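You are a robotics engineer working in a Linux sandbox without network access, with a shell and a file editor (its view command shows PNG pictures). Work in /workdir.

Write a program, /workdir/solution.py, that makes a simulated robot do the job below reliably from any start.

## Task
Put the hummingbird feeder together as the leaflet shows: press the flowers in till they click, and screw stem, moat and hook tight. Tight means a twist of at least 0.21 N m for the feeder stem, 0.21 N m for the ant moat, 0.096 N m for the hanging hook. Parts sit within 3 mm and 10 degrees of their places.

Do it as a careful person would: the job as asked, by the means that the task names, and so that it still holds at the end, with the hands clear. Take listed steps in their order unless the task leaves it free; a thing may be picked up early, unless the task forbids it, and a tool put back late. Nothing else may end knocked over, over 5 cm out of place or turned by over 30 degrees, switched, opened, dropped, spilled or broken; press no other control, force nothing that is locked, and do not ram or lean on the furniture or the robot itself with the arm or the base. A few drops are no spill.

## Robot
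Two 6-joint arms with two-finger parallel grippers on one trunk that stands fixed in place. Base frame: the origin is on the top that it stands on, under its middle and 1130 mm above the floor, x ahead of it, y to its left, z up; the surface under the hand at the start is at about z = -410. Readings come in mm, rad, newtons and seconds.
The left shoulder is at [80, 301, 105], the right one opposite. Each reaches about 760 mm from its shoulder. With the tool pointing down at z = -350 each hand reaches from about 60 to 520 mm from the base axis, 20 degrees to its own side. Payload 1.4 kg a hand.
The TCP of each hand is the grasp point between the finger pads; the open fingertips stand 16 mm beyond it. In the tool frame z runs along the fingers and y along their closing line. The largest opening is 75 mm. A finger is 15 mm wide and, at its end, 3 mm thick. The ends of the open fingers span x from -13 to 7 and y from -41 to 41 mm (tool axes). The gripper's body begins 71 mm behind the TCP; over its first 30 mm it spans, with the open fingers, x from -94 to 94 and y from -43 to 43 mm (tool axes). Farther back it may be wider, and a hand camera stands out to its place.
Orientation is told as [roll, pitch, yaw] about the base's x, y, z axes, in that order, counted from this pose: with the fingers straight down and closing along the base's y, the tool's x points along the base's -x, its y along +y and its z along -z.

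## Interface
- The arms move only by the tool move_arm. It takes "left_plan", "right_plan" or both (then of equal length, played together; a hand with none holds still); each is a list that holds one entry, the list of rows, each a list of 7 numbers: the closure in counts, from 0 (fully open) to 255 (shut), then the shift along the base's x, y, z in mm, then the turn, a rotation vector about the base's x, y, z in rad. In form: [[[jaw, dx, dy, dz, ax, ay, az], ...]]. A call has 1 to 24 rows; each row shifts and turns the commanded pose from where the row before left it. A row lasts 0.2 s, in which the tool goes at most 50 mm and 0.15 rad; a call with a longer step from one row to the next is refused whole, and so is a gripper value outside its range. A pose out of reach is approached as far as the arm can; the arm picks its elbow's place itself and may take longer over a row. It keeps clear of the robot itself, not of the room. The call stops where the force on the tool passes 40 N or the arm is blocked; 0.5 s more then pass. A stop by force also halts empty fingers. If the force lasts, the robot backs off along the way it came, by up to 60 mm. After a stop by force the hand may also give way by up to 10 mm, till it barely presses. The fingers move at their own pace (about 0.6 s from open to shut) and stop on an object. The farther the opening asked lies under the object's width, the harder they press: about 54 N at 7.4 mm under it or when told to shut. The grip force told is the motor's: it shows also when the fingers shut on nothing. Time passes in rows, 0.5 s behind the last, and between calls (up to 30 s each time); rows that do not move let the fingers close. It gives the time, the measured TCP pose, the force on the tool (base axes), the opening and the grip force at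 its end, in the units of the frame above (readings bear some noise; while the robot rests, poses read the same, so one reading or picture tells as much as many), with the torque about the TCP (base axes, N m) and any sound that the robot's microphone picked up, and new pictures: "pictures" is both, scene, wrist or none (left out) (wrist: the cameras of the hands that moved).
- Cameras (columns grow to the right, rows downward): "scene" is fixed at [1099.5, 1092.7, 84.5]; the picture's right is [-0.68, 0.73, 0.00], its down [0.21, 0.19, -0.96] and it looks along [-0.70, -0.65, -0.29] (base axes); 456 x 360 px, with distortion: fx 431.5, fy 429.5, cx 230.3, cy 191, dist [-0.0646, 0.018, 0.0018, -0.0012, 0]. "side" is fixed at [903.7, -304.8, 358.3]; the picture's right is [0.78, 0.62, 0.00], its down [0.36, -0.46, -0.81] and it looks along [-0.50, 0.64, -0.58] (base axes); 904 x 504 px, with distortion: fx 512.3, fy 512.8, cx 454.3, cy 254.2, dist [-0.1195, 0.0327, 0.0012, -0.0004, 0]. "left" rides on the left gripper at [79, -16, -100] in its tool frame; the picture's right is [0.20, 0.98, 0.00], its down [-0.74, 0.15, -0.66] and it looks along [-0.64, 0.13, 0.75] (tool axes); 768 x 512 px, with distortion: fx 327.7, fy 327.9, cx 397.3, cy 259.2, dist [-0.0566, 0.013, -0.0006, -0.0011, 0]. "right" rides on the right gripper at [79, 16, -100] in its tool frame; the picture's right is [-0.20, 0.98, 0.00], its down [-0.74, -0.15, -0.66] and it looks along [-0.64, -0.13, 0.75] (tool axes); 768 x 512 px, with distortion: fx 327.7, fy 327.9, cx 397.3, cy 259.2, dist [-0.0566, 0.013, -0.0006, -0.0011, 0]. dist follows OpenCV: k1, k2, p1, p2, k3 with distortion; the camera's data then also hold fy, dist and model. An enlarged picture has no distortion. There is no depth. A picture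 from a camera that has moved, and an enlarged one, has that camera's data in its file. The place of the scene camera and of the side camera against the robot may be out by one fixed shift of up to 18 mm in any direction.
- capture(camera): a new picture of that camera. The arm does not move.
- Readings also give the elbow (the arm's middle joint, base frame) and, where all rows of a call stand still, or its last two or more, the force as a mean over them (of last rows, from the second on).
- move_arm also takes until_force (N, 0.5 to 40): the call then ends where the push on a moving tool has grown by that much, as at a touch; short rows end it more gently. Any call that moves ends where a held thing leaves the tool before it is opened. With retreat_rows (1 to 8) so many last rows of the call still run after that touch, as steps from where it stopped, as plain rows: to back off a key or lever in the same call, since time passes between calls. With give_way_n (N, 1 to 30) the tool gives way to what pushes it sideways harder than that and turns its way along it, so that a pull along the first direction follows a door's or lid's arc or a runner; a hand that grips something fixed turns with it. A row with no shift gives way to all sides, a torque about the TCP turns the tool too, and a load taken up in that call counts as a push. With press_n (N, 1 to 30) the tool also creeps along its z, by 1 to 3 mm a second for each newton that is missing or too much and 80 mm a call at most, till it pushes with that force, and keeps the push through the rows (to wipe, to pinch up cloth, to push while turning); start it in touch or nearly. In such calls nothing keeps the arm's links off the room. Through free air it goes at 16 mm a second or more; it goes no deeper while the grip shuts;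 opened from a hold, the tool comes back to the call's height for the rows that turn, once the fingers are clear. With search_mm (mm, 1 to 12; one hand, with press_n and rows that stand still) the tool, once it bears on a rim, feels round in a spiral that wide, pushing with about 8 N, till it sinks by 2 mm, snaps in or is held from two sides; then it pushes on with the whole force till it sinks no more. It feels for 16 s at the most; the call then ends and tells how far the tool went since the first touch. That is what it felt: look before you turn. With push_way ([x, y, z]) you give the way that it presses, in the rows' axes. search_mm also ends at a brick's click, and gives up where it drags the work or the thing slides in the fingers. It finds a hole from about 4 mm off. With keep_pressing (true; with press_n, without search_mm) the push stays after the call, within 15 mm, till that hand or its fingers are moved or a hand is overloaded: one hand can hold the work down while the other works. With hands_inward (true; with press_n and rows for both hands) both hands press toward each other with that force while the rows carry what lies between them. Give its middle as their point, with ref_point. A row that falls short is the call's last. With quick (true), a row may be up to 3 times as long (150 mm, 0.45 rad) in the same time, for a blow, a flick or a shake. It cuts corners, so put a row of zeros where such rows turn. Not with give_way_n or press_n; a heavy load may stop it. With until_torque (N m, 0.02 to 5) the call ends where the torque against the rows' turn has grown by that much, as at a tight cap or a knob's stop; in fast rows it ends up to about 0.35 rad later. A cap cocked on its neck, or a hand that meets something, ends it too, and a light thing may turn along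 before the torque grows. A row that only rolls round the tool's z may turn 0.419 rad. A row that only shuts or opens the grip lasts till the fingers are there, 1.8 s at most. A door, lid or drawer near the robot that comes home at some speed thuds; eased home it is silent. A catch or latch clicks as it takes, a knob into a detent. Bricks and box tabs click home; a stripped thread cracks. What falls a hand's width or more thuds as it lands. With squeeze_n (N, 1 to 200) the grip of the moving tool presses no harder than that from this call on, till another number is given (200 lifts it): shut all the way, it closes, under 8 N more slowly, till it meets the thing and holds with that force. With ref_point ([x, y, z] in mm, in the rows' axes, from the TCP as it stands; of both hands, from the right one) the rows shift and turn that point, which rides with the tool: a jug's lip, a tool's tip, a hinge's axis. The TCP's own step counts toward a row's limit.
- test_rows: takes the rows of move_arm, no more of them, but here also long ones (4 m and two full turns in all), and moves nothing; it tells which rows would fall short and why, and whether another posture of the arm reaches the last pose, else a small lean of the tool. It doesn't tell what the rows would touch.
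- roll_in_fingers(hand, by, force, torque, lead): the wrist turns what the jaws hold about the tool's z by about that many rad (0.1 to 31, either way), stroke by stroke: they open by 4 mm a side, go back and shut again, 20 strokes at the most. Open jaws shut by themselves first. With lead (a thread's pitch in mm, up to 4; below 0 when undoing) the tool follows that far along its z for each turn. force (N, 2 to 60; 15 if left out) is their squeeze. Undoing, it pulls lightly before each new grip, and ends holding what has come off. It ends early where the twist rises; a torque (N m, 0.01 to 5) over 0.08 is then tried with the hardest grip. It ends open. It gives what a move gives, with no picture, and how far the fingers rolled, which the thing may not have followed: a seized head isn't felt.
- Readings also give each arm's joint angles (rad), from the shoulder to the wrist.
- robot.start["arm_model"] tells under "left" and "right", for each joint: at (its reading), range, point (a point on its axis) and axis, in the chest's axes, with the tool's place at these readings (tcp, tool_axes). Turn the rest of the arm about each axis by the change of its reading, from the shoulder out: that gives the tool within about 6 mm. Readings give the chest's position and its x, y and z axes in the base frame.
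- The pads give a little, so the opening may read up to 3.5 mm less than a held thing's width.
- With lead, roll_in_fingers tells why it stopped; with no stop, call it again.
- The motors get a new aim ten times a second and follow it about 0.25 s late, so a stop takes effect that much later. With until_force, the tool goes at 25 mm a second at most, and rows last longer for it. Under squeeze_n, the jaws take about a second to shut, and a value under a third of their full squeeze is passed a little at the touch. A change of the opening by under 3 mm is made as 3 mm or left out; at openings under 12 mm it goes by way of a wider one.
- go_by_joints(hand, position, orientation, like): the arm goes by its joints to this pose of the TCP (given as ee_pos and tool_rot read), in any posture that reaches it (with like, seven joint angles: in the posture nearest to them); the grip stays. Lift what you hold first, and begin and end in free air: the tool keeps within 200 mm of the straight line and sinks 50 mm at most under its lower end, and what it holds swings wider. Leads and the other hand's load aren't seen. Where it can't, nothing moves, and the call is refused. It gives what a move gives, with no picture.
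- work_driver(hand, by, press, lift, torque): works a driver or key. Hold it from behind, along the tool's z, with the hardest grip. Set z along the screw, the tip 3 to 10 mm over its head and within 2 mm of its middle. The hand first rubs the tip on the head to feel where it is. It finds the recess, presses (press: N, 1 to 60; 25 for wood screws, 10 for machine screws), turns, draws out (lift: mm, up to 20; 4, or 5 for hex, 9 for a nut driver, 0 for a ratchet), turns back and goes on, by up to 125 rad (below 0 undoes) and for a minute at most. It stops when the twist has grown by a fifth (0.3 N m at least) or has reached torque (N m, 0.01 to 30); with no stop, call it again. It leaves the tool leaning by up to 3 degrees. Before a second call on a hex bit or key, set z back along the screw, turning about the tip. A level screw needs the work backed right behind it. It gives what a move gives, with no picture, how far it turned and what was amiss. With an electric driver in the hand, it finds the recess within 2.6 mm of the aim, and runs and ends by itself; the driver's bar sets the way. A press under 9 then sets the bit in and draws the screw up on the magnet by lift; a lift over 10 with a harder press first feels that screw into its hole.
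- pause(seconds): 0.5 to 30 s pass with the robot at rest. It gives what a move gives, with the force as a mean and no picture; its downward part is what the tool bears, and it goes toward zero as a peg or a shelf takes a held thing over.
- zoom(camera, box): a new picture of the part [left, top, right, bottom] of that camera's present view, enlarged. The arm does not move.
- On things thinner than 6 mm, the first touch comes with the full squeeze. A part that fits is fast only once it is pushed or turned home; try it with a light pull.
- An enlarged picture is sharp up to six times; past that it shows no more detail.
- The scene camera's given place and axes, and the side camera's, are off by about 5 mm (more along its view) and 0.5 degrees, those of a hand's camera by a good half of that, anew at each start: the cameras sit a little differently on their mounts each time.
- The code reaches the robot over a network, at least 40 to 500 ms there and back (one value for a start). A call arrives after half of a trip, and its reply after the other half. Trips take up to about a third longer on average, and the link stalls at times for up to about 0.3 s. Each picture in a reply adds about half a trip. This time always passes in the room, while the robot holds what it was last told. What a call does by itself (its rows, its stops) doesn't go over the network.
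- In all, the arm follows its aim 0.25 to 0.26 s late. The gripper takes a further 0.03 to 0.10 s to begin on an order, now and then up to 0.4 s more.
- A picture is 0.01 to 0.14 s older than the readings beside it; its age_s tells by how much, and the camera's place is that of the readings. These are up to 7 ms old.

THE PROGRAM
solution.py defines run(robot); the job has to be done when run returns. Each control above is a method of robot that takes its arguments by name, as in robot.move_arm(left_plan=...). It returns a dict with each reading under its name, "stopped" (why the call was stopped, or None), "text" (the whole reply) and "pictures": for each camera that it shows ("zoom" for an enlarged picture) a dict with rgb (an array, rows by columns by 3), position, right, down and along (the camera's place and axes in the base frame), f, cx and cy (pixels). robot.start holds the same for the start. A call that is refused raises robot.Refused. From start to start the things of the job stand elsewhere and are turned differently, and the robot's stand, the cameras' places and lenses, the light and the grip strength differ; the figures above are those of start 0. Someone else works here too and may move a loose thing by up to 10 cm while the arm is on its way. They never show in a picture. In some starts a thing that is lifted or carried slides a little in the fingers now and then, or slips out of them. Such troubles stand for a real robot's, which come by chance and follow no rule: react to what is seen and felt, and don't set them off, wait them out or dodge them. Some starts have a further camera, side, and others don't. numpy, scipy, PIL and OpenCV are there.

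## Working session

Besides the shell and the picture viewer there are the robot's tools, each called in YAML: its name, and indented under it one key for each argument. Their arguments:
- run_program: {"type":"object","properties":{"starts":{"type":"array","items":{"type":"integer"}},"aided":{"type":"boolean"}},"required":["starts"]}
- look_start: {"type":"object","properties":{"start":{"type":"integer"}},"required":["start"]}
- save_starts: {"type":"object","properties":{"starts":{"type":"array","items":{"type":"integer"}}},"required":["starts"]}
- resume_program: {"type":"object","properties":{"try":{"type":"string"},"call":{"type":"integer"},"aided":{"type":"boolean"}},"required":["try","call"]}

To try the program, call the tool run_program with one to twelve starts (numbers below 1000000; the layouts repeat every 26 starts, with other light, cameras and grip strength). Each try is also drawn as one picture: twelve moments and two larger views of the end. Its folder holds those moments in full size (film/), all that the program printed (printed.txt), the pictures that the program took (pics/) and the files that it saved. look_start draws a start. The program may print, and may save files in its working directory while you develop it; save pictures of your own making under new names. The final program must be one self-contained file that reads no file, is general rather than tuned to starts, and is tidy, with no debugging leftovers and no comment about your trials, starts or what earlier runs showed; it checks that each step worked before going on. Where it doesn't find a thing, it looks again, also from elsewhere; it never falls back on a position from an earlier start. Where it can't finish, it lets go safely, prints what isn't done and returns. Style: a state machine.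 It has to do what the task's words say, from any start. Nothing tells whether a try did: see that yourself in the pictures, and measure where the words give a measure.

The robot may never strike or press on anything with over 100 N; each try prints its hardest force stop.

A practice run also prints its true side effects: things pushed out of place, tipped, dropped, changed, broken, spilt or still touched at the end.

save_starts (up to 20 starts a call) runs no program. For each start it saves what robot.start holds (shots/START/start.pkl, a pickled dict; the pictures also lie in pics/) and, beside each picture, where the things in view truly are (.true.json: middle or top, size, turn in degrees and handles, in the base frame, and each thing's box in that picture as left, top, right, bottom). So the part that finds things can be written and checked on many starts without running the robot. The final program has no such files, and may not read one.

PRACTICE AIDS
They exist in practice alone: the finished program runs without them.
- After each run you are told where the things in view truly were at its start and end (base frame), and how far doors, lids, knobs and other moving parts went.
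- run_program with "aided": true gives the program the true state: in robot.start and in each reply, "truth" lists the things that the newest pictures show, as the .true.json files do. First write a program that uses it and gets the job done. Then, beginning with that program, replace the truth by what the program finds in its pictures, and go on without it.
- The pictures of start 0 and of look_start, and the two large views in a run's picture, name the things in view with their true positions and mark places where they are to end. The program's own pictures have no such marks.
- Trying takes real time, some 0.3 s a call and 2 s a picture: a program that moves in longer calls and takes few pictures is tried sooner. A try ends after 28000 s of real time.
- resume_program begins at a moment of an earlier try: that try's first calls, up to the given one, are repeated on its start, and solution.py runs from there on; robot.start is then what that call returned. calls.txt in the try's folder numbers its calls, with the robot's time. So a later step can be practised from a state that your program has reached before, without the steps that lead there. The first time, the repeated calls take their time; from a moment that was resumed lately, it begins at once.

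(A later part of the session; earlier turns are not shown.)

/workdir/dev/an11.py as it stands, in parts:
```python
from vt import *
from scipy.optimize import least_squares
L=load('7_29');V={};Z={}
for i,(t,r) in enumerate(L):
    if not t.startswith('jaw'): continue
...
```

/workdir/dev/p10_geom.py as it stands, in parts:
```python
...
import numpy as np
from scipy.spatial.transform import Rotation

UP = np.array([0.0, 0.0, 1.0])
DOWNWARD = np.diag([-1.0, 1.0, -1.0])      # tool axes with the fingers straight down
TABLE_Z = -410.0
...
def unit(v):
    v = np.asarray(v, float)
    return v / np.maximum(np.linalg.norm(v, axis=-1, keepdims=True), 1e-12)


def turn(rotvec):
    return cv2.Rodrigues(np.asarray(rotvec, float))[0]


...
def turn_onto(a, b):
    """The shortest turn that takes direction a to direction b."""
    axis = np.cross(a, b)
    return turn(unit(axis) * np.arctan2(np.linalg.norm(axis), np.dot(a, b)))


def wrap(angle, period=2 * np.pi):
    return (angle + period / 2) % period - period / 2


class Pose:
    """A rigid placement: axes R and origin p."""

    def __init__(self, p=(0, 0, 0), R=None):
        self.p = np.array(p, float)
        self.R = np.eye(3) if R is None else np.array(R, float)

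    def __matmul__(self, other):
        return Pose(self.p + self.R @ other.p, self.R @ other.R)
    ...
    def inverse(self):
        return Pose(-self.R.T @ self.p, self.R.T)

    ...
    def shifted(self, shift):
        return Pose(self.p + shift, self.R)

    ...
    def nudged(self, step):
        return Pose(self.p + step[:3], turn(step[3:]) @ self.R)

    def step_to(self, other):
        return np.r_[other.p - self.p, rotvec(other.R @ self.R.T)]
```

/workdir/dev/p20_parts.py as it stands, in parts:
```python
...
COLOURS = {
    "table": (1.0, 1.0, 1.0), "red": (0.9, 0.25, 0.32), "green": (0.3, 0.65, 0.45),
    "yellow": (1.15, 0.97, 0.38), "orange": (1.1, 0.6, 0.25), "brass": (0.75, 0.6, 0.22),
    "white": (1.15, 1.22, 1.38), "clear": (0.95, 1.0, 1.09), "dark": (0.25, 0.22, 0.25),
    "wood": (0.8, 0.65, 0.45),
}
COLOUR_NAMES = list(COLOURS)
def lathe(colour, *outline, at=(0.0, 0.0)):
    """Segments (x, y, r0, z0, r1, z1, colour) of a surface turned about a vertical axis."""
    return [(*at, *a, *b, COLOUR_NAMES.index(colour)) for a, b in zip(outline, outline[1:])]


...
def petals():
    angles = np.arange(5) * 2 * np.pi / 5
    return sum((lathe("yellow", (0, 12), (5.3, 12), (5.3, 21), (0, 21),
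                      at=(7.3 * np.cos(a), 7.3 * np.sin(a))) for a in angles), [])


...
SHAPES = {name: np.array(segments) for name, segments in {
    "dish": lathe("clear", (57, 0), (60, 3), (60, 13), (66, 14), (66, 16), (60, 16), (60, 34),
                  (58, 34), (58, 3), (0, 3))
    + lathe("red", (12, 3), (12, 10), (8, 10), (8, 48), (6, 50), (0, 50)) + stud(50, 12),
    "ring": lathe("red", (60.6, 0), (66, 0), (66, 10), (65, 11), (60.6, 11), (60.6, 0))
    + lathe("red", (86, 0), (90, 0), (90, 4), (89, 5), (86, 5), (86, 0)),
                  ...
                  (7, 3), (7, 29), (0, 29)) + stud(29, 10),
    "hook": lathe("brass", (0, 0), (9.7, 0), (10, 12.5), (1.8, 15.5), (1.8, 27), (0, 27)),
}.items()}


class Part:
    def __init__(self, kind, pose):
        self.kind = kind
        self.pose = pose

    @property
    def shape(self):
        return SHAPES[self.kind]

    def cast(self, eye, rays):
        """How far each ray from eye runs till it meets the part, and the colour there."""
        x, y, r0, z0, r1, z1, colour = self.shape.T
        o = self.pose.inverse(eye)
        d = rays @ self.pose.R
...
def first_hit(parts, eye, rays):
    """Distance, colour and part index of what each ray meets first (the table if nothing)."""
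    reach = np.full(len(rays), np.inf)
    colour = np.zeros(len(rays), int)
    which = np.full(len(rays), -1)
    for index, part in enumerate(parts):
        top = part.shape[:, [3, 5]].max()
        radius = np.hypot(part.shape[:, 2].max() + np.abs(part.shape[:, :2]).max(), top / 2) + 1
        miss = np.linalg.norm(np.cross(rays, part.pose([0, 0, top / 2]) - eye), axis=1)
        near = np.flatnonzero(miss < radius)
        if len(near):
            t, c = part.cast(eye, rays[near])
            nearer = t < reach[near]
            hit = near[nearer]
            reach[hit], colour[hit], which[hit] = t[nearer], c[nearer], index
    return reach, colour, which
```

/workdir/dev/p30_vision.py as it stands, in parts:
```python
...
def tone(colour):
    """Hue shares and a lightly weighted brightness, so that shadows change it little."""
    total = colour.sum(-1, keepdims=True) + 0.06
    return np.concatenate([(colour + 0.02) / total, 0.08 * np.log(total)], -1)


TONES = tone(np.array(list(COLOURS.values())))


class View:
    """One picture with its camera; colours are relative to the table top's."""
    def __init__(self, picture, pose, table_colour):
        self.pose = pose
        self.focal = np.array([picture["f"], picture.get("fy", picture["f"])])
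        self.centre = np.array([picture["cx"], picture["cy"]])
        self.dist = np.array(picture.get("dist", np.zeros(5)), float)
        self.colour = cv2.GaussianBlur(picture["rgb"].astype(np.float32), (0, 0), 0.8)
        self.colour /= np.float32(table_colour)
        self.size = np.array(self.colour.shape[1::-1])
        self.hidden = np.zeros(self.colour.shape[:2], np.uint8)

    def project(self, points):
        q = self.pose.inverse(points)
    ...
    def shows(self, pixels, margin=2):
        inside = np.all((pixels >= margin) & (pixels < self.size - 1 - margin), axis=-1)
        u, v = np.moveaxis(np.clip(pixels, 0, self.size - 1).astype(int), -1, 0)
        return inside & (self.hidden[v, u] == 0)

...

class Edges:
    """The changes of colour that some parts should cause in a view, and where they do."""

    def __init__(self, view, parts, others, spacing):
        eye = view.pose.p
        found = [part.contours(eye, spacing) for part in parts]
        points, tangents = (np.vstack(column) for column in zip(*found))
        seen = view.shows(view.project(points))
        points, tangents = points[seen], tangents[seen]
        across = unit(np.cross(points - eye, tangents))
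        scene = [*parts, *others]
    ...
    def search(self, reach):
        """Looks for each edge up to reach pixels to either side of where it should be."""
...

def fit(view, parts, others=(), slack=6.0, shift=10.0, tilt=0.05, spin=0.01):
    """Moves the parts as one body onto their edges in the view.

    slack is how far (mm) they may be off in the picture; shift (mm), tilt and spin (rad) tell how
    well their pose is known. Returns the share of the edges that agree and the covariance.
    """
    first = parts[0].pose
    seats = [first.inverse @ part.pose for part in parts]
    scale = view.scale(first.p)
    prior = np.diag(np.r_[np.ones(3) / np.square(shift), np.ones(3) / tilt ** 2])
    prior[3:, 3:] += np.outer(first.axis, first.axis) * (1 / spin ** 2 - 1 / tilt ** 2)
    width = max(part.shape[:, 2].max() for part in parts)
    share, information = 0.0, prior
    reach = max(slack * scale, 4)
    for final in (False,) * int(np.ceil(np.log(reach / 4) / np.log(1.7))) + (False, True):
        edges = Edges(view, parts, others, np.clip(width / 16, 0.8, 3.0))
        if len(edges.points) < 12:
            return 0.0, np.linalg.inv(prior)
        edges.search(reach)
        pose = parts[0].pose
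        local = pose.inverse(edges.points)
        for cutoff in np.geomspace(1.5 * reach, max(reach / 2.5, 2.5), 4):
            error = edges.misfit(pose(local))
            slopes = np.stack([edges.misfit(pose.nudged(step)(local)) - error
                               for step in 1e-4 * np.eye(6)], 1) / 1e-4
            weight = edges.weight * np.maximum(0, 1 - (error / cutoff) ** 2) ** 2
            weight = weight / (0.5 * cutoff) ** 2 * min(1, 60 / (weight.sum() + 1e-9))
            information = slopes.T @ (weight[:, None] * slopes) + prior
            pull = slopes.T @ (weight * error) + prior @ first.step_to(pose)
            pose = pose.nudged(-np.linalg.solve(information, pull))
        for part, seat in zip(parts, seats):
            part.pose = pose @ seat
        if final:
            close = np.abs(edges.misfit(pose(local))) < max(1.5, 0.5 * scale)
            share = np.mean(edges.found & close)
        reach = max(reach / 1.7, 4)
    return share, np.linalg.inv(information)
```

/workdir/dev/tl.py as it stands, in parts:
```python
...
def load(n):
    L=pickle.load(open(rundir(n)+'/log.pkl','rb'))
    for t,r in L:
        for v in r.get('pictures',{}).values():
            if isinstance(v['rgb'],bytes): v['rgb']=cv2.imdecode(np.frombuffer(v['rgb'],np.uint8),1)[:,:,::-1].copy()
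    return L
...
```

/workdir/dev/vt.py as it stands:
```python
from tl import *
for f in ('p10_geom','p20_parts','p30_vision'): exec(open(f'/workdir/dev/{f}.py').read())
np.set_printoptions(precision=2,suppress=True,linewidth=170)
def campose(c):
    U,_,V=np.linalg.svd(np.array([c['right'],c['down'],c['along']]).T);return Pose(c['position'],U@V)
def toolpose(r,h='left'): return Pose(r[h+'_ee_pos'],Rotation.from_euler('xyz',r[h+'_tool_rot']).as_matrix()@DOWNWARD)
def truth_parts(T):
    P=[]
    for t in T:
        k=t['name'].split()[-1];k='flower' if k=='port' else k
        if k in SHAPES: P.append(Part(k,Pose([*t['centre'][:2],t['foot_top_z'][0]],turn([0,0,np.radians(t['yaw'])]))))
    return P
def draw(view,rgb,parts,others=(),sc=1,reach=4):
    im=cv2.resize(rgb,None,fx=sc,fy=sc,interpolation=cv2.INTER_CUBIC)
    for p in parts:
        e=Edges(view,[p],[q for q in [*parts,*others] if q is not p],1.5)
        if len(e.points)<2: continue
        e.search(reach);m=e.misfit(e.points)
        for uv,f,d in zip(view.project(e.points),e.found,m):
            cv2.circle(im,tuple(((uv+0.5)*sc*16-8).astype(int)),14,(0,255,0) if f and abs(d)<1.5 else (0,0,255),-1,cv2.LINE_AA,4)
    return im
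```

View /workdir/pics/f1.png

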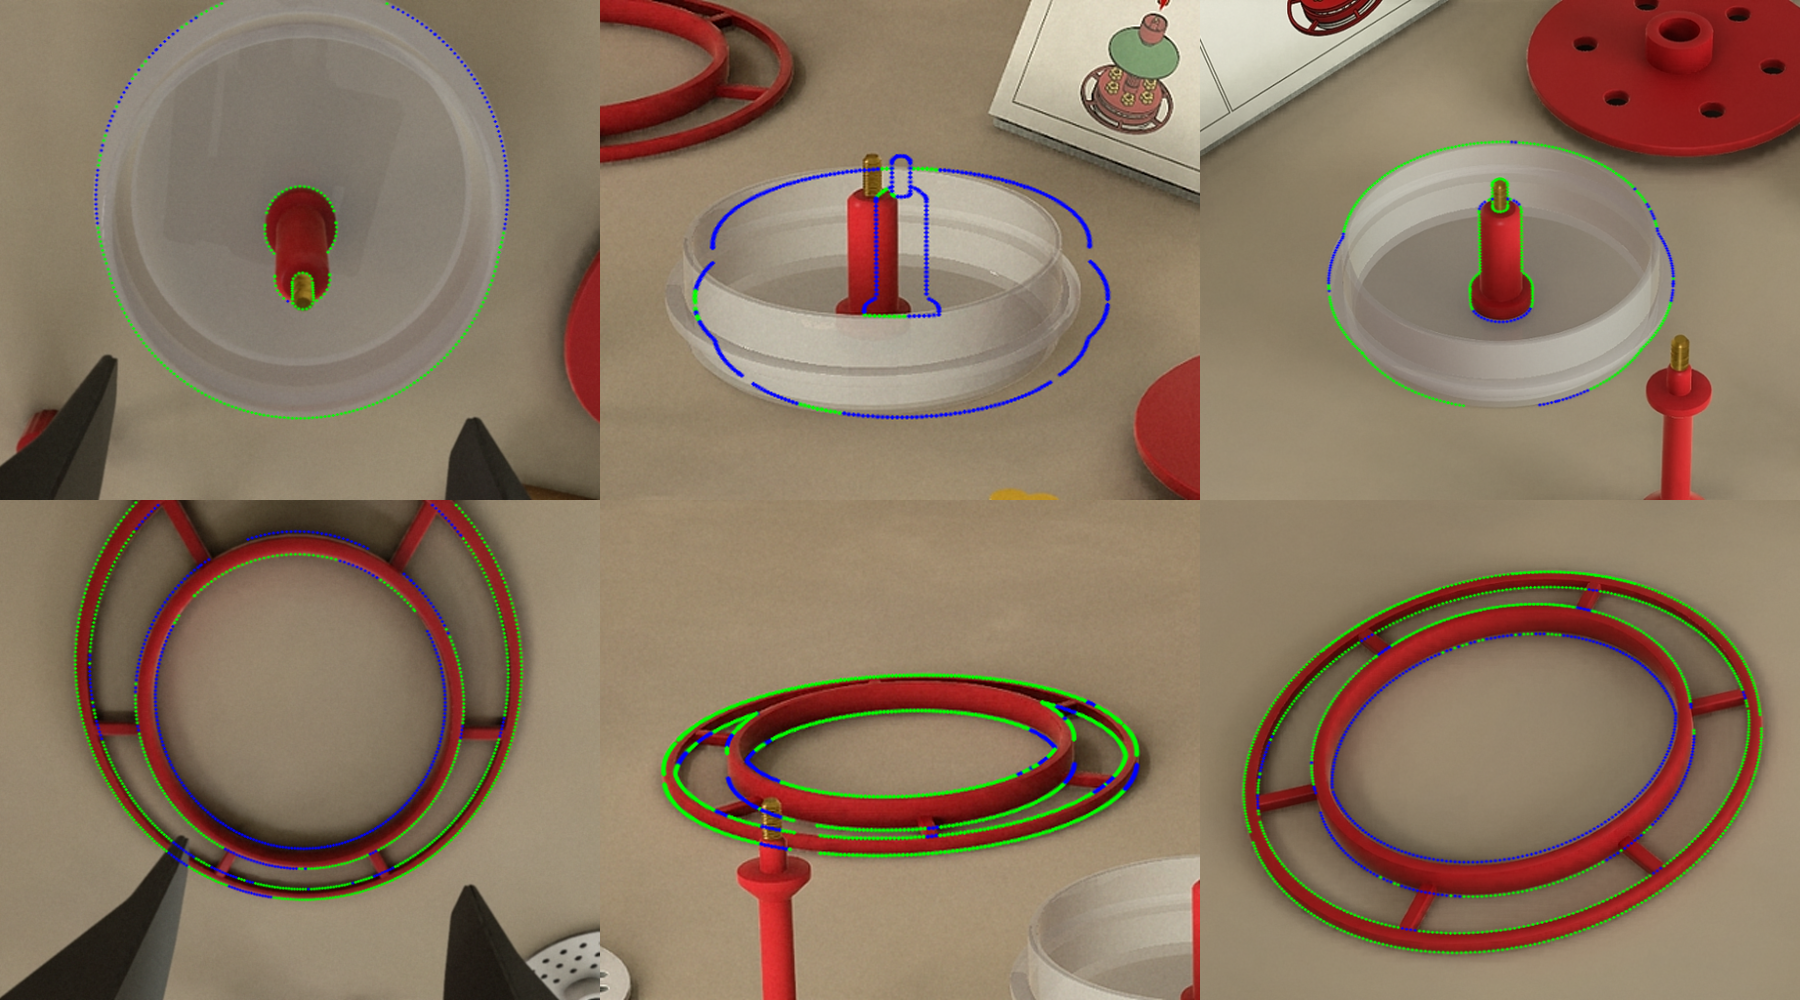

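```bash
cd /workdir/dev; cp p20_parts.py p20_old.txt; python - <<'E'
import re
s=open('p10_geom.py').read()
s=s.replace('''from scipy.spatial.transform import Rotation
''','''from scipy.optimize import least_squares
from scipy.spatial.transform import Rotation
''')
s=s.replace('''class Pose:''','''def squared_up(columns):
    """The turn nearest to three roughly orthogonal axes."""
    u, _, v = np.linalg.svd(np.transpose(columns))
    return u @ v


def circle(radius, z, count):
    angles = np.arange(count) * 2 * np.pi / count
    return np.c_[radius * np.cos(angles), radius * np.sin(angles), np.full(count, z)]


class Pose:''')
open('p10_geom.py','w').write(s)
s=open('p20_parts.py').read()
s=s.replace('''    angles = np.arange(5) * 2 * np.pi / 5
    return sum((lathe("yellow", (0, 12), (5.3, 12), (5.3, 21), (0, 21),
                      at=(7.3 * np.cos(a), 7.3 * np.sin(a))) for a in angles), [])
''','''    return sum((lathe("yellow", (0, 12), (5.3, 12), (5.3, 21), (0, 21), at=point[:2])
                for point in circle(7.3, 0, 5)), [])
''')
s=s.replace('''(57, 0), (60, 3), (60, 13), (66, 14), (66, 16), (60, 16), (60, 34),
                  (58, 34), (58, 3), (0, 3))
    + lathe("red", (12, 3), (12, 10), (8, 10), (8, 48), (6, 50), (0, 50))''','''(56, 0), (60, 3), (60, 13), (66, 15), (66, 17), (60, 17), (60, 34),
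                  (58, 34), (58, 3), (0, 3))
    + lathe("red", (11.8, 3), (11.8, 10), (8, 10), (8, 47), (5.5, 50), (0, 50))''')
s=s.replace('''(60.6, 0), (66, 0), (66, 10), (65, 11), (60.6, 11), (60.6, 0))''','''(62.2, 0), (64.8, 0), (65.6, 2), (65.6, 10), (65, 11), (61.3, 11),
                  (61.3, 2), (62.2, 0))''')
s=s.replace('''(1.8, 27), (0, 27)),
}.items()}
''','''(1.8, 27), (0, 27)),
    "holder": lathe("wood", (21, 0), (21, 14), (0, 14)),
}.items()}

# What tells how a part is turned: points, the colour they have or lack, and the part's symmetry.
WIRE = np.array([(13.2 * np.cos(a), 0, 44 + 13.2 * np.sin(a)) for a in np.linspace(-1.1, 3.2, 24)])
MARKS = {
    "ring": (np.vstack([circle(r, 4, 6) for r in (72, 76, 80)]), "red", 1, 6),
    "cover": (np.vstack([circle(r, 8, 6) for r in (38.5, 40, 41.5)]), "red", -1, 6),
    "flower": (np.vstack([circle(r, 21, 5) for r in (10.5, 11.5)]), "yellow", 1, 5),
    "hook": (WIRE, "brass", 1, 1),
}
''')
open('p20_parts.py','w').write(s)
E
cat > p40_arm.py <<'E'

# ---------------------------------------------------------------- the arm's build

REAL_JOINTS = [0, 1, 3, 4, 5, 6]
FINGERTIP = np.array([6.0, 1.6, 15.3])     # its corner on the camera's side, from the pad's middle

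# Convex pieces of one finger (y counts from its pad) and of the gripper's body, in tool axes.
KNEE = [(6, 0, -13), (6, 7, -13), (-30, 0, -13), (-30, 7, -13)]
FINGER = [np.array([(6, 0, 15.5), (6, 3.3, 15.5), (-4, 0, 15.5), (-4, 3.3, 15.5), *KNEE]),
          np.array([(5, 0, -71), (5, 25, -71), (5, 25, -52), (-70, 0, -45), (-70, 20, -62), *KNEE])]
HOUSING = np.array([(x, y, z) for x in (-94, 7) for y in (-43, 43) for z in (-66, -100)])


def hand_pieces(opening):
    return [HOUSING] + [(piece + [0, opening / 2, 0]) * [1, side, 1]
                        for piece in FINGER for side in (-1, 1)]


def tool_reading(reply, hand="left"):
    R = Rotation.from_euler("xyz", reply[hand + "_tool_rot"]).as_matrix()
    return Pose(reply[hand + "_ee_pos"], R @ DOWNWARD)


def camera_reading(picture):
    return Pose(picture["position"], squared_up([picture[k] for k in ("right", "down", "along")]))


class Chain:
    """The joints of the left arm as its own model tells them."""

    def __init__(self, start):
        model = start["arm_model"]["left"]
        chest = np.array(start["chest position"])
        self.zero, self.limits, points, axes = (
            np.array(model[key])[REAL_JOINTS] for key in ("at", "range", "point", "axis"))
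        self.points, self.axes = points + chest, unit(axes)
        self.tool = Pose(model["tcp"] + chest, squared_up(model["tool_axes"]))

    def frames(self, joints):
        """The tool's pose, and a point and the axis of each joint."""
        R, p = np.eye(3), np.zeros(3)
        points, axes = np.empty((2, 6, 3))
        for i, angle in enumerate(joints - self.zero):
            points[i], axes[i] = R @ self.points[i] + p, R @ self.axes[i]
            R = R @ turn(self.axes[i] * angle)
            p = points[i] - R @ self.points[i]
        return Pose(p, R) @ self.tool, points, axes

    def pose(self, joints):
        return self.frames(joints)[0]

    def torques(self, joints, point, force):
        """The torque (N m) that a force at a point puts on each joint."""
        _, points, axes = self.frames(joints)
        return np.cross(axes, point - points) @ force / 1000

    def weight(self, joints):
        """Roughly the torque that the arm's own weight puts on each joint."""
        tool, points, axes = self.frames(joints)
        middles = np.vstack([(points[1:4] + points[2:5]) / 2, points[5], points[5] + 40 * tool.axis])
        masses = np.array([1.5, 1.0, 0.45, 0.4, 0.6]) * (np.arange(1, 6) >= np.arange(6)[:, None])
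        levers = np.cross(axes[:, None], middles - points[:, None])[..., 2]
        return -0.00981 * np.sum(masses * levers, 1)

    def solve(self, pose, joints):
        """Joint angles for a tool pose, sought from the given ones; None if there are none."""
        for _ in range(25):
            tool, points, axes = self.frames(joints)
            error = tool.step_to(pose) * [1, 1, 1, 200, 200, 200]
            if np.abs(error).max() < 0.01:
                return joints
            slopes = np.vstack([np.cross(axes, tool.p - points).T, 200 * axes.T])
            step = slopes.T @ np.linalg.solve(slopes @ slopes.T + 9 * np.eye(6), error)
            joints = joints + step * min(1, 0.5 / np.abs(step).max())
            joints[2] = max(joints[2], 0.05)
        return None


class Build:
    """Where the tool and its camera truly are for given joint readings.

    The errors are: height and tilt of the stand, an offset for each joint, the sag of three joints
    per N m, the play of the first joint, and the camera's place on its mount.
    """

    EXPECTED = np.r_[np.zeros(9), 0, 0.0008, 0.012, 0.0023, np.zeros(6)]
    SPREAD = np.r_[10, 0.02, 0.02, 1e-4, [0.03] * 4, 0.1, 0.0005, 0.0005, 0.005, 0.001,
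                   [3] * 3, [0.006] * 3]

    def __init__(self, chain, read_mount, errors=EXPECTED):
        self.chain, self.read_mount, self.errors = chain, read_mount, errors
        self.stand = Pose((0, 0, errors[0])).turned(turn([*errors[1:3], 0]), chain.points[0])
        self.mount = read_mount.nudged(errors[13:])

    def bend(self, weight, lean):
        """What the joints stand beyond their readings."""
        errors = self.errors
        return errors[3:9] + np.r_[-errors[12] * lean, errors[9:12] * weight[1:4], 0, 0]

    def tool(self, joints, lean=0.0):
        return self.stand @ self.chain.pose(joints + self.bend(self.chain.weight(joints), lean))

    def solve(self, pose, near, margin=0.02):
        """The joint readings that put the tool at a true pose; None if it is out of reach."""
        joints = self.chain.solve(self.stand.inverse @ pose, near)
        if joints is None:
            return None
        joints = joints - self.bend(self.chain.weight(joints), 0.0)
        low, high = self.chain.limits.T
        return joints if np.all((joints > low + margin) & (joints < high - margin)) else None


def calibrate(build, surveys, tips, places):
    """Fits the arm's errors and the parts' places to what the camera saw.

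    surveys holds (joints, lean, camera pose assumed, {kind: Fit}), tips holds (view, point in the
    tool, pixel), places the rough position of each kind.
    """
    kinds = list(places)
    count = len(Build.EXPECTED)
    jitter = np.r_[[0.4] * 3, [0.002] * 3]
    weights, whiteners = [], []
    for joints, _, camera, fits in surveys:
        weights.append(build.chain.weight(joints))
        slopes = np.vstack([fit.slopes_about(camera.p) for fit in fits.values()]) * jitter
        whiteners.append(np.linalg.inv(np.linalg.cholesky(np.eye(len(slopes)) + slopes @ slopes.T)))

    def unpack(values):
        spots = {kind: np.r_[xy, TABLE_Z] for kind, xy in zip(kinds, values[count:].reshape(-1, 2))}
        return Build(build.chain, build.read_mount, values[:count]), spots

    def misfit(values):
        trial, spots = unpack(values)
        rows = [(trial.errors - Build.EXPECTED) / Build.SPREAD]
        for (joints, lean, camera, fits), weight, whitener in zip(surveys, weights, whiteners):
            true = trial.stand @ build.chain.pose(joints + trial.bend(weight, lean)) @ trial.mount
            back = camera @ true.inverse
            rows.append(whitener @ np.concatenate([
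                fit.misfit(back @ Pose(spots[kind], fit.pose.R)) for kind, fit in fits.items()]))
        for view, point, pixel in tips:
            view.pose = trial.mount
            rows.append((view.project(point) - pixel) / (0.12 * view.scale(point)))
        return np.concatenate(rows)

    start = np.r_[build.errors, np.ravel([places[kind][:2] for kind in kinds])]
    scale = np.r_[Build.SPREAD, np.full(2 * len(kinds), 5.0)]
    result = least_squares(misfit, start, x_scale=scale, loss="soft_l1", f_scale=1.5, max_nfev=25)
    return *unpack(result.x), np.sqrt(np.mean(result.fun ** 2))
E
cat > p50_hand.py <<'E'

# ---------------------------------------------------------------- moving the hand

class Hand:
    """The left arm, steered in true poses, with its gripper and camera."""

    FRICTION = np.array([5, 13, 4, 7, 7, 7]) / 1000    # how far a moving joint trails its command
    TAKE_UP = np.array([1.5, 12, 1, 1.5, 1.2, 1.5])    # how fast that lag builds as it moves

    def __init__(self, robot):
        self.robot = robot
        start = robot.start
        self.chain = Chain(start)
        self.build = Build(self.chain,
                           tool_reading(start).inverse @ camera_reading(start["pictures"]["left"]))
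        self.joints = np.array(start["left_joint angles"])[REAL_JOINTS]
        self.aim = self.joints
        self.lean = 0.0
        self.closure = 0.0
        self.table_colour = np.ones(3)
        self.read(start)

    def read(self, reply):
        joints = self.chain.solve(tool_reading(reply), self.joints)
        if joints is None:
            joints = np.array(reply["left_joint angles"])[REAL_JOINTS]
        self.lean = np.clip(self.lean + (joints[0] - self.joints[0]) / 0.003, -1, 1)
        self.joints, self.reply = joints, reply
        self.opening = reply["left_grip_width"]
        self.force = np.array(reply["left_ft_force"])

    @property
    def pose(self):
        return self.build.tool(self.joints, self.lean)

    def command(self, aims, **options):
        """Commands the joints through the aims, one row for each."""
        for first in range(0, len(aims), 24):
            last = self.chain.pose(self.aim)
            rows = []
            for aim in aims[first:first + 24]:
                step = last.step_to(self.chain.pose(aim))
                step = np.r_[step[:3].round(1), step[3:].round(3)]
                last = last.nudged(step)
                rows.append([self.closure, *step.tolist()])
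            final = first + 24 >= len(aims)
            asked = {key: value for key, value in options.items() if final or key != "pictures"}
            self.read(self.robot.move_arm(left_plan=[rows], **asked))
            self.aim = self.chain.solve(last, aim)
            if self.aim is None or self.reply["stopped"] or "out of reach" in self.reply["text"]:
                self.aim = self.joints
                return False
        return True

    def follow(self, path, **options):
        """Takes the joints through free air along a path, leading each by its friction."""
        aims, last, lag = [], self.joints, self.aim - self.joints
        for joints in path:
            lag = np.clip(lag + self.TAKE_UP * (joints - last), -self.FRICTION, self.FRICTION)
            aims.append(joints + lag)
            last = joints
        return self.command(aims, **options)

    def travel(self, joints, **options):
        """Goes to a posture by the joints."""
        steps = np.linspace(self.joints, joints, 9)
        poses = [self.chain.pose(step) for step in steps]
        longest = np.max([np.linalg.norm(a.step_to(b).reshape(2, 3), axis=1)
                          for a, b in zip(poses, poses[1:])], 0)
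        count = int(8 * np.max(longest / [32, 0.11])) + 1
        return self.follow(np.linspace(self.joints, joints, count + 1)[1:], **options)

    def straight(self, pose, stride, about=None):
        """The postures along a straight line to a pose, stride mm apart; None if out of reach."""
        start = self.pose
        step = start.step_to(pose)
        count = int(max(np.linalg.norm(step[:3]) / stride, np.linalg.norm(step[3:]) / 0.1)) + 1
        path = [self.joints]
        for share in np.arange(1, count + 1) / count:
            path.append(self.build.solve(start.nudged(share * step), path[-1], margin=0.0))
            if path[-1] is None:
                return None
        return path[1:]

    def move(self, pose, stride=12.0, **options):
        path = self.straight(pose, stride)
        return path is not None and self.follow(path, **options)

    def set_opening(self, opening, **options):
        self.closure = float(np.clip(round(255 * (1 - opening / 75)), 0, 255))
        self.command([self.aim], **options)

    def look(self):
        """What the hand's camera sees now, with the hand itself masked."""
        pictures = self.reply.get("pictures") or self.robot.capture(camera="left")["pictures"]
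        return self.view(pictures["left"], self.pose, self.opening)

    def view(self, picture, tool, opening):
        view = View(picture, tool @ self.build.mount, self.table_colour)
        for piece in hand_pieces(opening):
            outline = cv2.convexHull(view.project(tool(piece)).round().astype(np.int32))
            cv2.fillConvexPoly(view.hidden, outline, 1)
        view.hidden = cv2.dilate(view.hidden, np.ones((5, 5), np.uint8))
        return view
E
python - <<'E'
s=open('/workdir/dev/p30_vision.py').read()
s=s.replace('''TONES = tone(np.array(list(COLOURS.values())))
''','''TONES = tone(np.array(list(COLOURS.values())))
ALIKE = {"yellow": ["brass"], "brass": ["yellow"], "white": ["clear"], "clear": ["white"]}
''')
s=s.replace('''        self.hidden = np.zeros(self.colour.shape[:2], np.uint8)
''','''        self.hidden = np.zeros(self.colour.shape[:2], np.uint8)
        self.nearest = None
''')
s=s.replace('''

class Edges:''','''
    def has_colour(self, points, name):
        """For each point: 1 if it is seen in that colour, -1 if in another, 0 if it is not seen."""
        if self.nearest is None:
            scores = tone(self.colour) @ np.float32(TONES.T) - np.float32((TONES ** 2).sum(1) / 2)
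            self.nearest = scores.argmax(-1).astype(np.uint8)
        right = np.isin(COLOUR_NAMES, [name, *ALIKE.get(name, [])])
        pixels = self.project(points) + 0.5
        u, v = np.moveaxis(np.clip(pixels, 0, self.size - 1).astype(int), -1, 0)
        return np.where(right[self.nearest[v, u]], 1, -1) * self.shows(pixels)


def spot(view, part, radius, step=3.0):
    """Slides the part on its level, within radius, to where the colours agree best.

    Returns that pose and the agreement, which is 1 at best.
    """
    eye, middle, size = view.pose.p, part.middle, part.size + 6
    across = turn_onto(UP, unit(middle - eye))[:, :2]
    grid = np.mgrid[-1:1:48j, -1:1:48j].reshape(2, -1).T
    rays = unit(middle + 1.1 * size * grid @ across.T - eye)
    reach, colour = part.cast(eye, rays)
    hit = np.isfinite(reach)
    border = cv2.dilate(np.uint8(hit.reshape(48, 48)), np.ones((7, 7), np.uint8)).ravel() > hit
    points = eye + rays * np.where(hit, reach, np.linalg.norm(middle - eye))[:, None]
    colours, counts = np.unique(colour[hit], return_counts=True)
    groups = [(hit & (colour == c), c, np.sqrt(n)) for c, n in zip(colours, counts) if n > 8]
    total = sum(weight for *_, weight in groups)
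    groups.append((border, colours[counts.argmax()], -total))
    offsets = np.arange(-(radius // step), radius // step + 1) * step
    shifts = np.stack(np.meshgrid(offsets, offsets, 0), -1).reshape(-1, 3)
    score = np.zeros(len(shifts))
    for chosen, c, weight in groups:
        probes = points[chosen]
        probes = probes[np.linspace(0, len(probes) - 1, min(len(probes), 50)).astype(int)]
        score += weight * view.has_colour(shifts[:, None] + probes, COLOUR_NAMES[c]).mean(1)
    score /= 2 * total
    return part.pose.shifted(shifts[score > score.max() - 0.02][0]), score.max()


def find_spin(view, part):
    """Turns the part about its axis till its marks agree with the view; tells how well they do."""
    points, colour, sign, symmetry = MARKS[part.kind]
    angles = np.arange(60) * 2 * np.pi / 60 / symmetry
    turned = np.array([points @ turn(UP * angle).T for angle in angles])
    score = sign * view.has_colour(part.pose(turned), colour).mean(1)
    peak = np.maximum(0, score - (score.max() + np.median(score)) / 2)
    peak *= np.abs(wrap(symmetry * (angles - angles[score.argmax()]))) < 1.3
    angle = np.angle(np.sum(peak * np.exp(1j * symmetry * angles))) / symmetry
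    part.pose = part.pose @ Pose(R=turn(UP * angle))
    return (score.max() - score.min()) / 2


class Edges:''')
s=s.replace('''def fit(view, parts''','''class Fit:
    """What a view tells of a pose: the share of edges that agree, and linear equations."""

    def __init__(self, pose, share, equations):
        self.pose, self.share = pose, share
        self.equations = np.linalg.qr(equations, mode="r")[:6]

    def misfit(self, pose):
        return self.equations @ np.r_[self.pose.step_to(pose), 1]

    def slopes_about(self, point):
        """How the misfit grows with a shift, and with a turn about a point."""
        shift, twist = self.equations[:, :3], self.equations[:, 3:6]
        return np.c_[shift, twist + np.cross(self.pose.p - point, shift)]


def fit(view, parts''')
s=s.replace("Returns the share of the edges that agree and the covariance.","The first part's pose stands for the whole.")
old=s[s.index("    share, information = 0.0, prior"):]
new='''    reach = max(slack * scale, 4)
    for _ in range(int(np.ceil(np.log(reach / 4) / np.log(1.7))) + 2):
        edges = Edges(view, parts, others, np.clip(width / 16, 0.8, 3.0))
        if len(edges.points) < 12:
            return Fit(first, 0.0, np.zeros((7, 7)))
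        edges.search(reach)
        pose = parts[0].pose
        local = pose.inverse(edges.points)
        for cutoff in np.geomspace(1.5 * reach, max(reach / 2.5, 2.5), 4):
            error = edges.misfit(pose(local))
            slopes = np.stack([edges.misfit(pose.nudged(step)(local)) - error
                               for step in 1e-4 * np.eye(6)], 1) / 1e-4
            weight = edges.weight * np.maximum(0, 1 - (error / cutoff) ** 2) ** 2
            weight = weight / (0.5 * cutoff) ** 2 * min(1, 60 / (weight.sum() + 1e-9))
            information = slopes.T @ (weight[:, None] * slopes) + prior
            pull = slopes.T @ (weight * error) + prior @ first.step_to(pose)
            pose = pose.nudged(-np.linalg.solve(information, pull))
        for part, seat in zip(parts, seats):
            part.pose = pose @ seat
        reach = max(reach / 1.7, 4)
    error = edges.misfit(pose(local))
    share = np.mean(edges.found & (np.abs(error) < max(1.5, 0.5 * scale)))
    return Fit(pose, share, np.sqrt(weight)[:, None] * np.c_[slopes, error])
'''
s=s.replace(old,new)
open('/workdir/dev/p30_vision.py','w').write(s)
s=open('/workdir/dev/p20_parts.py').read()
s=s.replace('''        self.pose = pose

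    @property
    def shape(self):
        return SHAPES[self.kind]
''','''        self.pose = pose
        self.shape = SHAPES[kind]
        self.height = self.shape[:, [3, 5]].max()
        self.radius = np.max(self.shape[:, [2, 4]].max(1) + np.hypot(*self.shape[:, :2].T))
        self.size = np.hypot(self.radius, self.height / 2)

    @property
    def middle(self):
        return self.pose([0, 0, self.height / 2])
''')
s=s.replace('''        top = part.shape[:, [3, 5]].max()
        radius = np.hypot(part.shape[:, 2].max() + np.abs(part.shape[:, :2]).max(), top / 2) + 1
        miss = np.linalg.norm(np.cross(rays, part.pose([0, 0, top / 2]) - eye), axis=1)
        near = np.flatnonzero(miss < radius)
''','''        miss = np.linalg.norm(np.cross(rays, part.middle - eye), axis=1)
        near = np.flatnonzero(miss < part.size + 1)
''')
open('/workdir/dev/p20_parts.py','w').write(s)
E
sed -i "s/('p10_geom','p20_parts','p30_vision')/('p10_geom','p20_parts','p30_vision','p40_arm','p50_hand')/" vt.py
cat > an14.py <<'E'
from vt import *
import time
KINDS=['dish','ring','guard','cover','stem','shade','moat','hook']
for s in (0,29,58,87):
    L=load(f'7_{s}');T=truth_parts(L[0][1]['truth'])
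    class Rb: start=L[0][1]
    H=Hand(Rb);c=Rb.start['pictures']['left'];H.table_colour=np.median(c['rgb'][20:120,150:600].reshape(-1,3),0)
    res={k:[] for k in KINDS};t0=time.time()
    for r in [r for t,r in L if t=='v'][:12]:
        H.read(r);v=H.look()
        for k in KINDS:
            best=(None,-1)
            for x in range(290,600,120):
                for y in range(-60,850,120):
                    p=Part(k,Pose([x,y,TABLE_Z]))
                    if not v.shows(v.project(p.middle),-100) or v.pose.inverse(p.middle)[2]<60: continue
                    b=spot(v,p,60,4)
                    if b[1]>best[1]: best=b
            if best[0] is None: continue
            p=Part(k,best[0]);f=fit(v,[p],slack=6,shift=np.array([8,8,5]),tilt=0.03)
            d=np.linalg.norm(p.pose.p-[q for q in T if q.kind==k][0].pose.p)
            res[k].append(f'{best[1]:.2f}/{f.share:.2f}'+('' if d<45 else 'X'))
    print(s,time.time()-t0)
    for k in KINDS: print(k,*res[k])
E
python an14.py
```

```text
0 15.333365440368652
dish 0.28/0.97 0.46/0.04X 0.14/0.04X 0.17/0.08X 0.48/0.11X 0.72/0.93 0.78/0.95 0.21/0.18X 0.12/0.00X 0.52/1.00 0.64/0.99 0.47/0.15X
ring 0.21/0.04X 0.14/0.03X 0.12/0.03X 0.11/0.04X 0.17/0.04X 0.13/0.03X 0.24/0.03X 0.08/0.01X 0.13/0.09X 0.29/0.04X 0.21/0.05X 0.16/0.01X
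guard 0.37/1.00 0.80/1.00 0.10/0.07X 0.20/0.04X 0.75/0.98 0.88/0.96 0.74/1.00 0.44/0.93 0.22/0.02X 0.41/0.26X 0.90/1.00 0.80/1.00
cover 0.58/1.00 0.24/0.08X 0.31/1.00 0.13/0.00X 0.24/0.07X 0.27/0.09X 0.73/1.00 0.17/0.12X 0.08/0.00X 0.88/0.99 0.65/0.99 0.25/0.07X
stem 0.78/0.96 0.67/0.88 0.48/0.13X 0.24/0.09X 0.69/0.88 0.30/0.38X 0.67/0.97 0.63/0.94 0.18/0.00X 0.78/1.00 0.57/1.00 0.60/0.94
shade 0.66/0.86 0.16/0.00X 0.76/0.95 0.78/0.99 0.14/0.07X 0.21/0.01X 0.56/1.00 0.15/0.07X 0.57/0.95 0.68/0.96 0.30/1.00 0.15/0.03X
moat 0.41/0.09X 0.81/0.95 0.36/0.34X 0.16/0.00X 0.73/0.90 0.36/0.22X 0.38/0.07X 0.37/0.14X 0.12/0.00X 0.36/0.11X 0.78/0.89 0.80/0.88
hook 0.66/0.53X 0.54/0.81 0.45/0.67X 0.58/0.97 0.64/0.95 0.62/0.44X 0.64/0.50X 0.62/0.94 0.14/0.00X 0.58/0.96 0.60/0.49X 0.62/0.96
29 15.20552396774292
dish 0.19/0.00 0.45/0.00X 0.12/0.00X 0.15/0.00X 0.40/0.09X 0.87/0.82 0.63/0.99 0.21/0.33X 0.12/0.05X 0.26/0.05X 0.50/0.00X 0.48/0.10X
ring 0.16/0.09X 0.13/0.03X 0.14/0.00X 0.08/0.05X 0.15/0.08X 0.19/0.03X 0.19/0.05X 0.07/0.00X 0.08/0.01X 0.22/0.05X 0.14/0.11X 0.18/0.04X
guard 0.16/0.02X 0.78/1.00 0.10/0.13X 0.18/0.00X 0.80/0.98 0.64/0.98 0.86/1.00 0.30/0.06 0.20/0.04X 0.22/0.10X 0.88/0.97 0.78/0.99
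cover 0.51/1.00 0.27/0.06X 0.33/1.00 0.14/0.04X 0.26/0.00X 0.25/0.05X 0.64/1.00 0.14/0.00X 0.10/0.00X 0.92/0.95 0.48/1.00 0.26/0.07X
stem 0.51/0.93 0.70/0.88 0.46/0.18X 0.21/0.15X 0.65/0.99 0.49/0.97 0.58/0.97 0.22/0.05X 0.19/0.00X 0.31/0.00X 0.65/0.98 0.73/0.97
shade 0.68/0.45 0.16/0.00X 0.53/0.95 0.72/0.95 0.14/0.06X 0.18/0.06X 0.53/0.97 0.18/1.00 0.66/0.94 0.61/0.96 0.27/0.98 0.16/0.05X
moat 0.31/0.07X 0.83/0.84 0.34/0.23X 0.19/0.06X 0.81/0.86 0.33/0.21X 0.34/0.29X 0.16/0.00X 0.12/0.00X 0.25/0.00X 0.75/0.72 0.74/0.80
hook 0.66/0.97 0.72/0.79 0.11/0.00X 0.60/0.61X 0.68/0.78 0.60/0.47X 0.68/0.56X 0.72/0.52X 0.13/0.00X 0.64/0.86 0.62/0.88 0.64/0.90
58 15.058112382888794
dish 0.29/0.46 0.53/0.85 0.17/0.03X 0.11/0.00X 0.37/0.09X 0.61/0.97 0.64/0.96 0.16/0.03 0.10/0.03X 0.41/0.90 0.67/0.97 0.49/0.11X
ring 0.21/0.05X 0.17/0.04X 0.15/0.01X 0.09/0.00X 0.15/0.02X 0.17/0.03X 0.20/0.03X 0.11/0.00X 0.10/0.02X 0.27/0.04X 0.26/0.03X 0.14/0.00X
guard 0.35/0.15X 0.82/0.99 0.20/0.05X 0.16/0.36X 0.76/0.99 0.73/0.97 0.80/0.98 0.24/0.89 0.16/0.00X 0.49/0.09X 0.86/0.99 0.84/0.99
cover 0.55/0.89 0.28/0.08X 0.34/1.00 0.12/0.00X 0.20/0.03X 0.28/0.07X 0.75/1.00 0.16/0.02X 0.08/0.00X 0.94/0.97 0.70/0.99 0.22/0.07X
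stem 0.56/0.84 0.64/0.91 0.44/0.25X 0.22/0.20X 0.58/0.98 0.68/0.93 0.35/0.37X 0.63/0.96 0.16/0.00X 0.58/0.95 0.63/0.99 0.66/0.97
shade 0.68/0.74 0.16/0.10X 0.82/0.94 0.90/0.99 0.16/0.00X 0.40/0.62X 0.73/0.86X 0.71/0.85 0.72/1.00 0.64/0.97 0.92/1.00X 0.15/0.00X
moat 0.30/0.14X 0.72/0.87 0.31/0.25X 0.17/0.12X 0.29/0.14X 0.33/0.20X 0.30/0.23X 0.28/0.10X 0.13/0.00X 0.31/0.14X 0.30/0.18X 0.49/0.91
hook 0.60/0.40X 0.66/0.95 0.13/0.00X 0.54/0.47X 0.56/0.42X 0.64/0.53X 0.62/0.67X 0.60/0.86 0.13/0.00X 0.68/0.91 0.58/0.47X 0.62/0.89
87 14.892307758331299
dish 0.31/1.00 0.46/0.11X 0.14/0.05X 0.34/0.09X 0.34/0.01X 0.81/0.97 0.78/0.99 0.14/0.13X 0.11/0.05X 0.37/1.00 0.71/0.99 0.48/0.14X
ring 0.16/0.05X 0.13/0.03X 0.11/0.21X 0.08/0.05X 0.16/0.08X 0.16/0.04X 0.19/0.05X 0.10/0.04X 0.11/0.11X 0.27/0.04X 0.22/0.05X 0.22/0.01X
guard 0.43/0.07X 0.88/1.00 0.06/0.00X 0.34/0.05X 0.82/0.99 0.82/0.97 0.80/0.90 0.33/0.98 0.20/0.06X 0.43/0.08X 0.84/0.99 0.84/0.99
cover 0.45/1.00 0.24/0.05X 0.27/1.00 0.13/0.18X 0.20/0.27X 0.14/0.00X 0.61/1.00 0.17/0.06X 0.09/0.00X 0.80/0.98 0.42/0.98 0.24/0.07X
stem 0.71/0.91 0.70/0.86 0.45/0.16X 0.24/0.16X 0.73/0.90 0.28/0.18X 0.75/0.97 0.60/0.82 0.19/0.00X 0.76/0.99 0.63/0.95 0.71/0.86
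shade 0.75/0.89 0.18/0.02X 0.78/0.94 0.76/0.98 0.15/0.00X 0.17/0.05X 0.59/0.94 0.15/0.00 0.62/1.00 0.56/0.96 0.22/1.00 0.15/0.00X
moat 0.37/0.22X 0.87/0.88 0.27/0.09X 0.19/0.19X 0.74/0.84 0.30/0.22X 0.37/0.23X 0.40/0.18X 0.13/0.00X 0.43/0.21X 0.75/0.70 0.70/0.75
hook 0.57/0.55X 0.34/0.67 0.14/0.00X 0.60/0.49X 0.54/0.91 0.50/0.62X 0.62/0.91 0.56/0.87 0.13/0.00X 0.62/0.63X 0.68/0.53X 0.62/0.79
```

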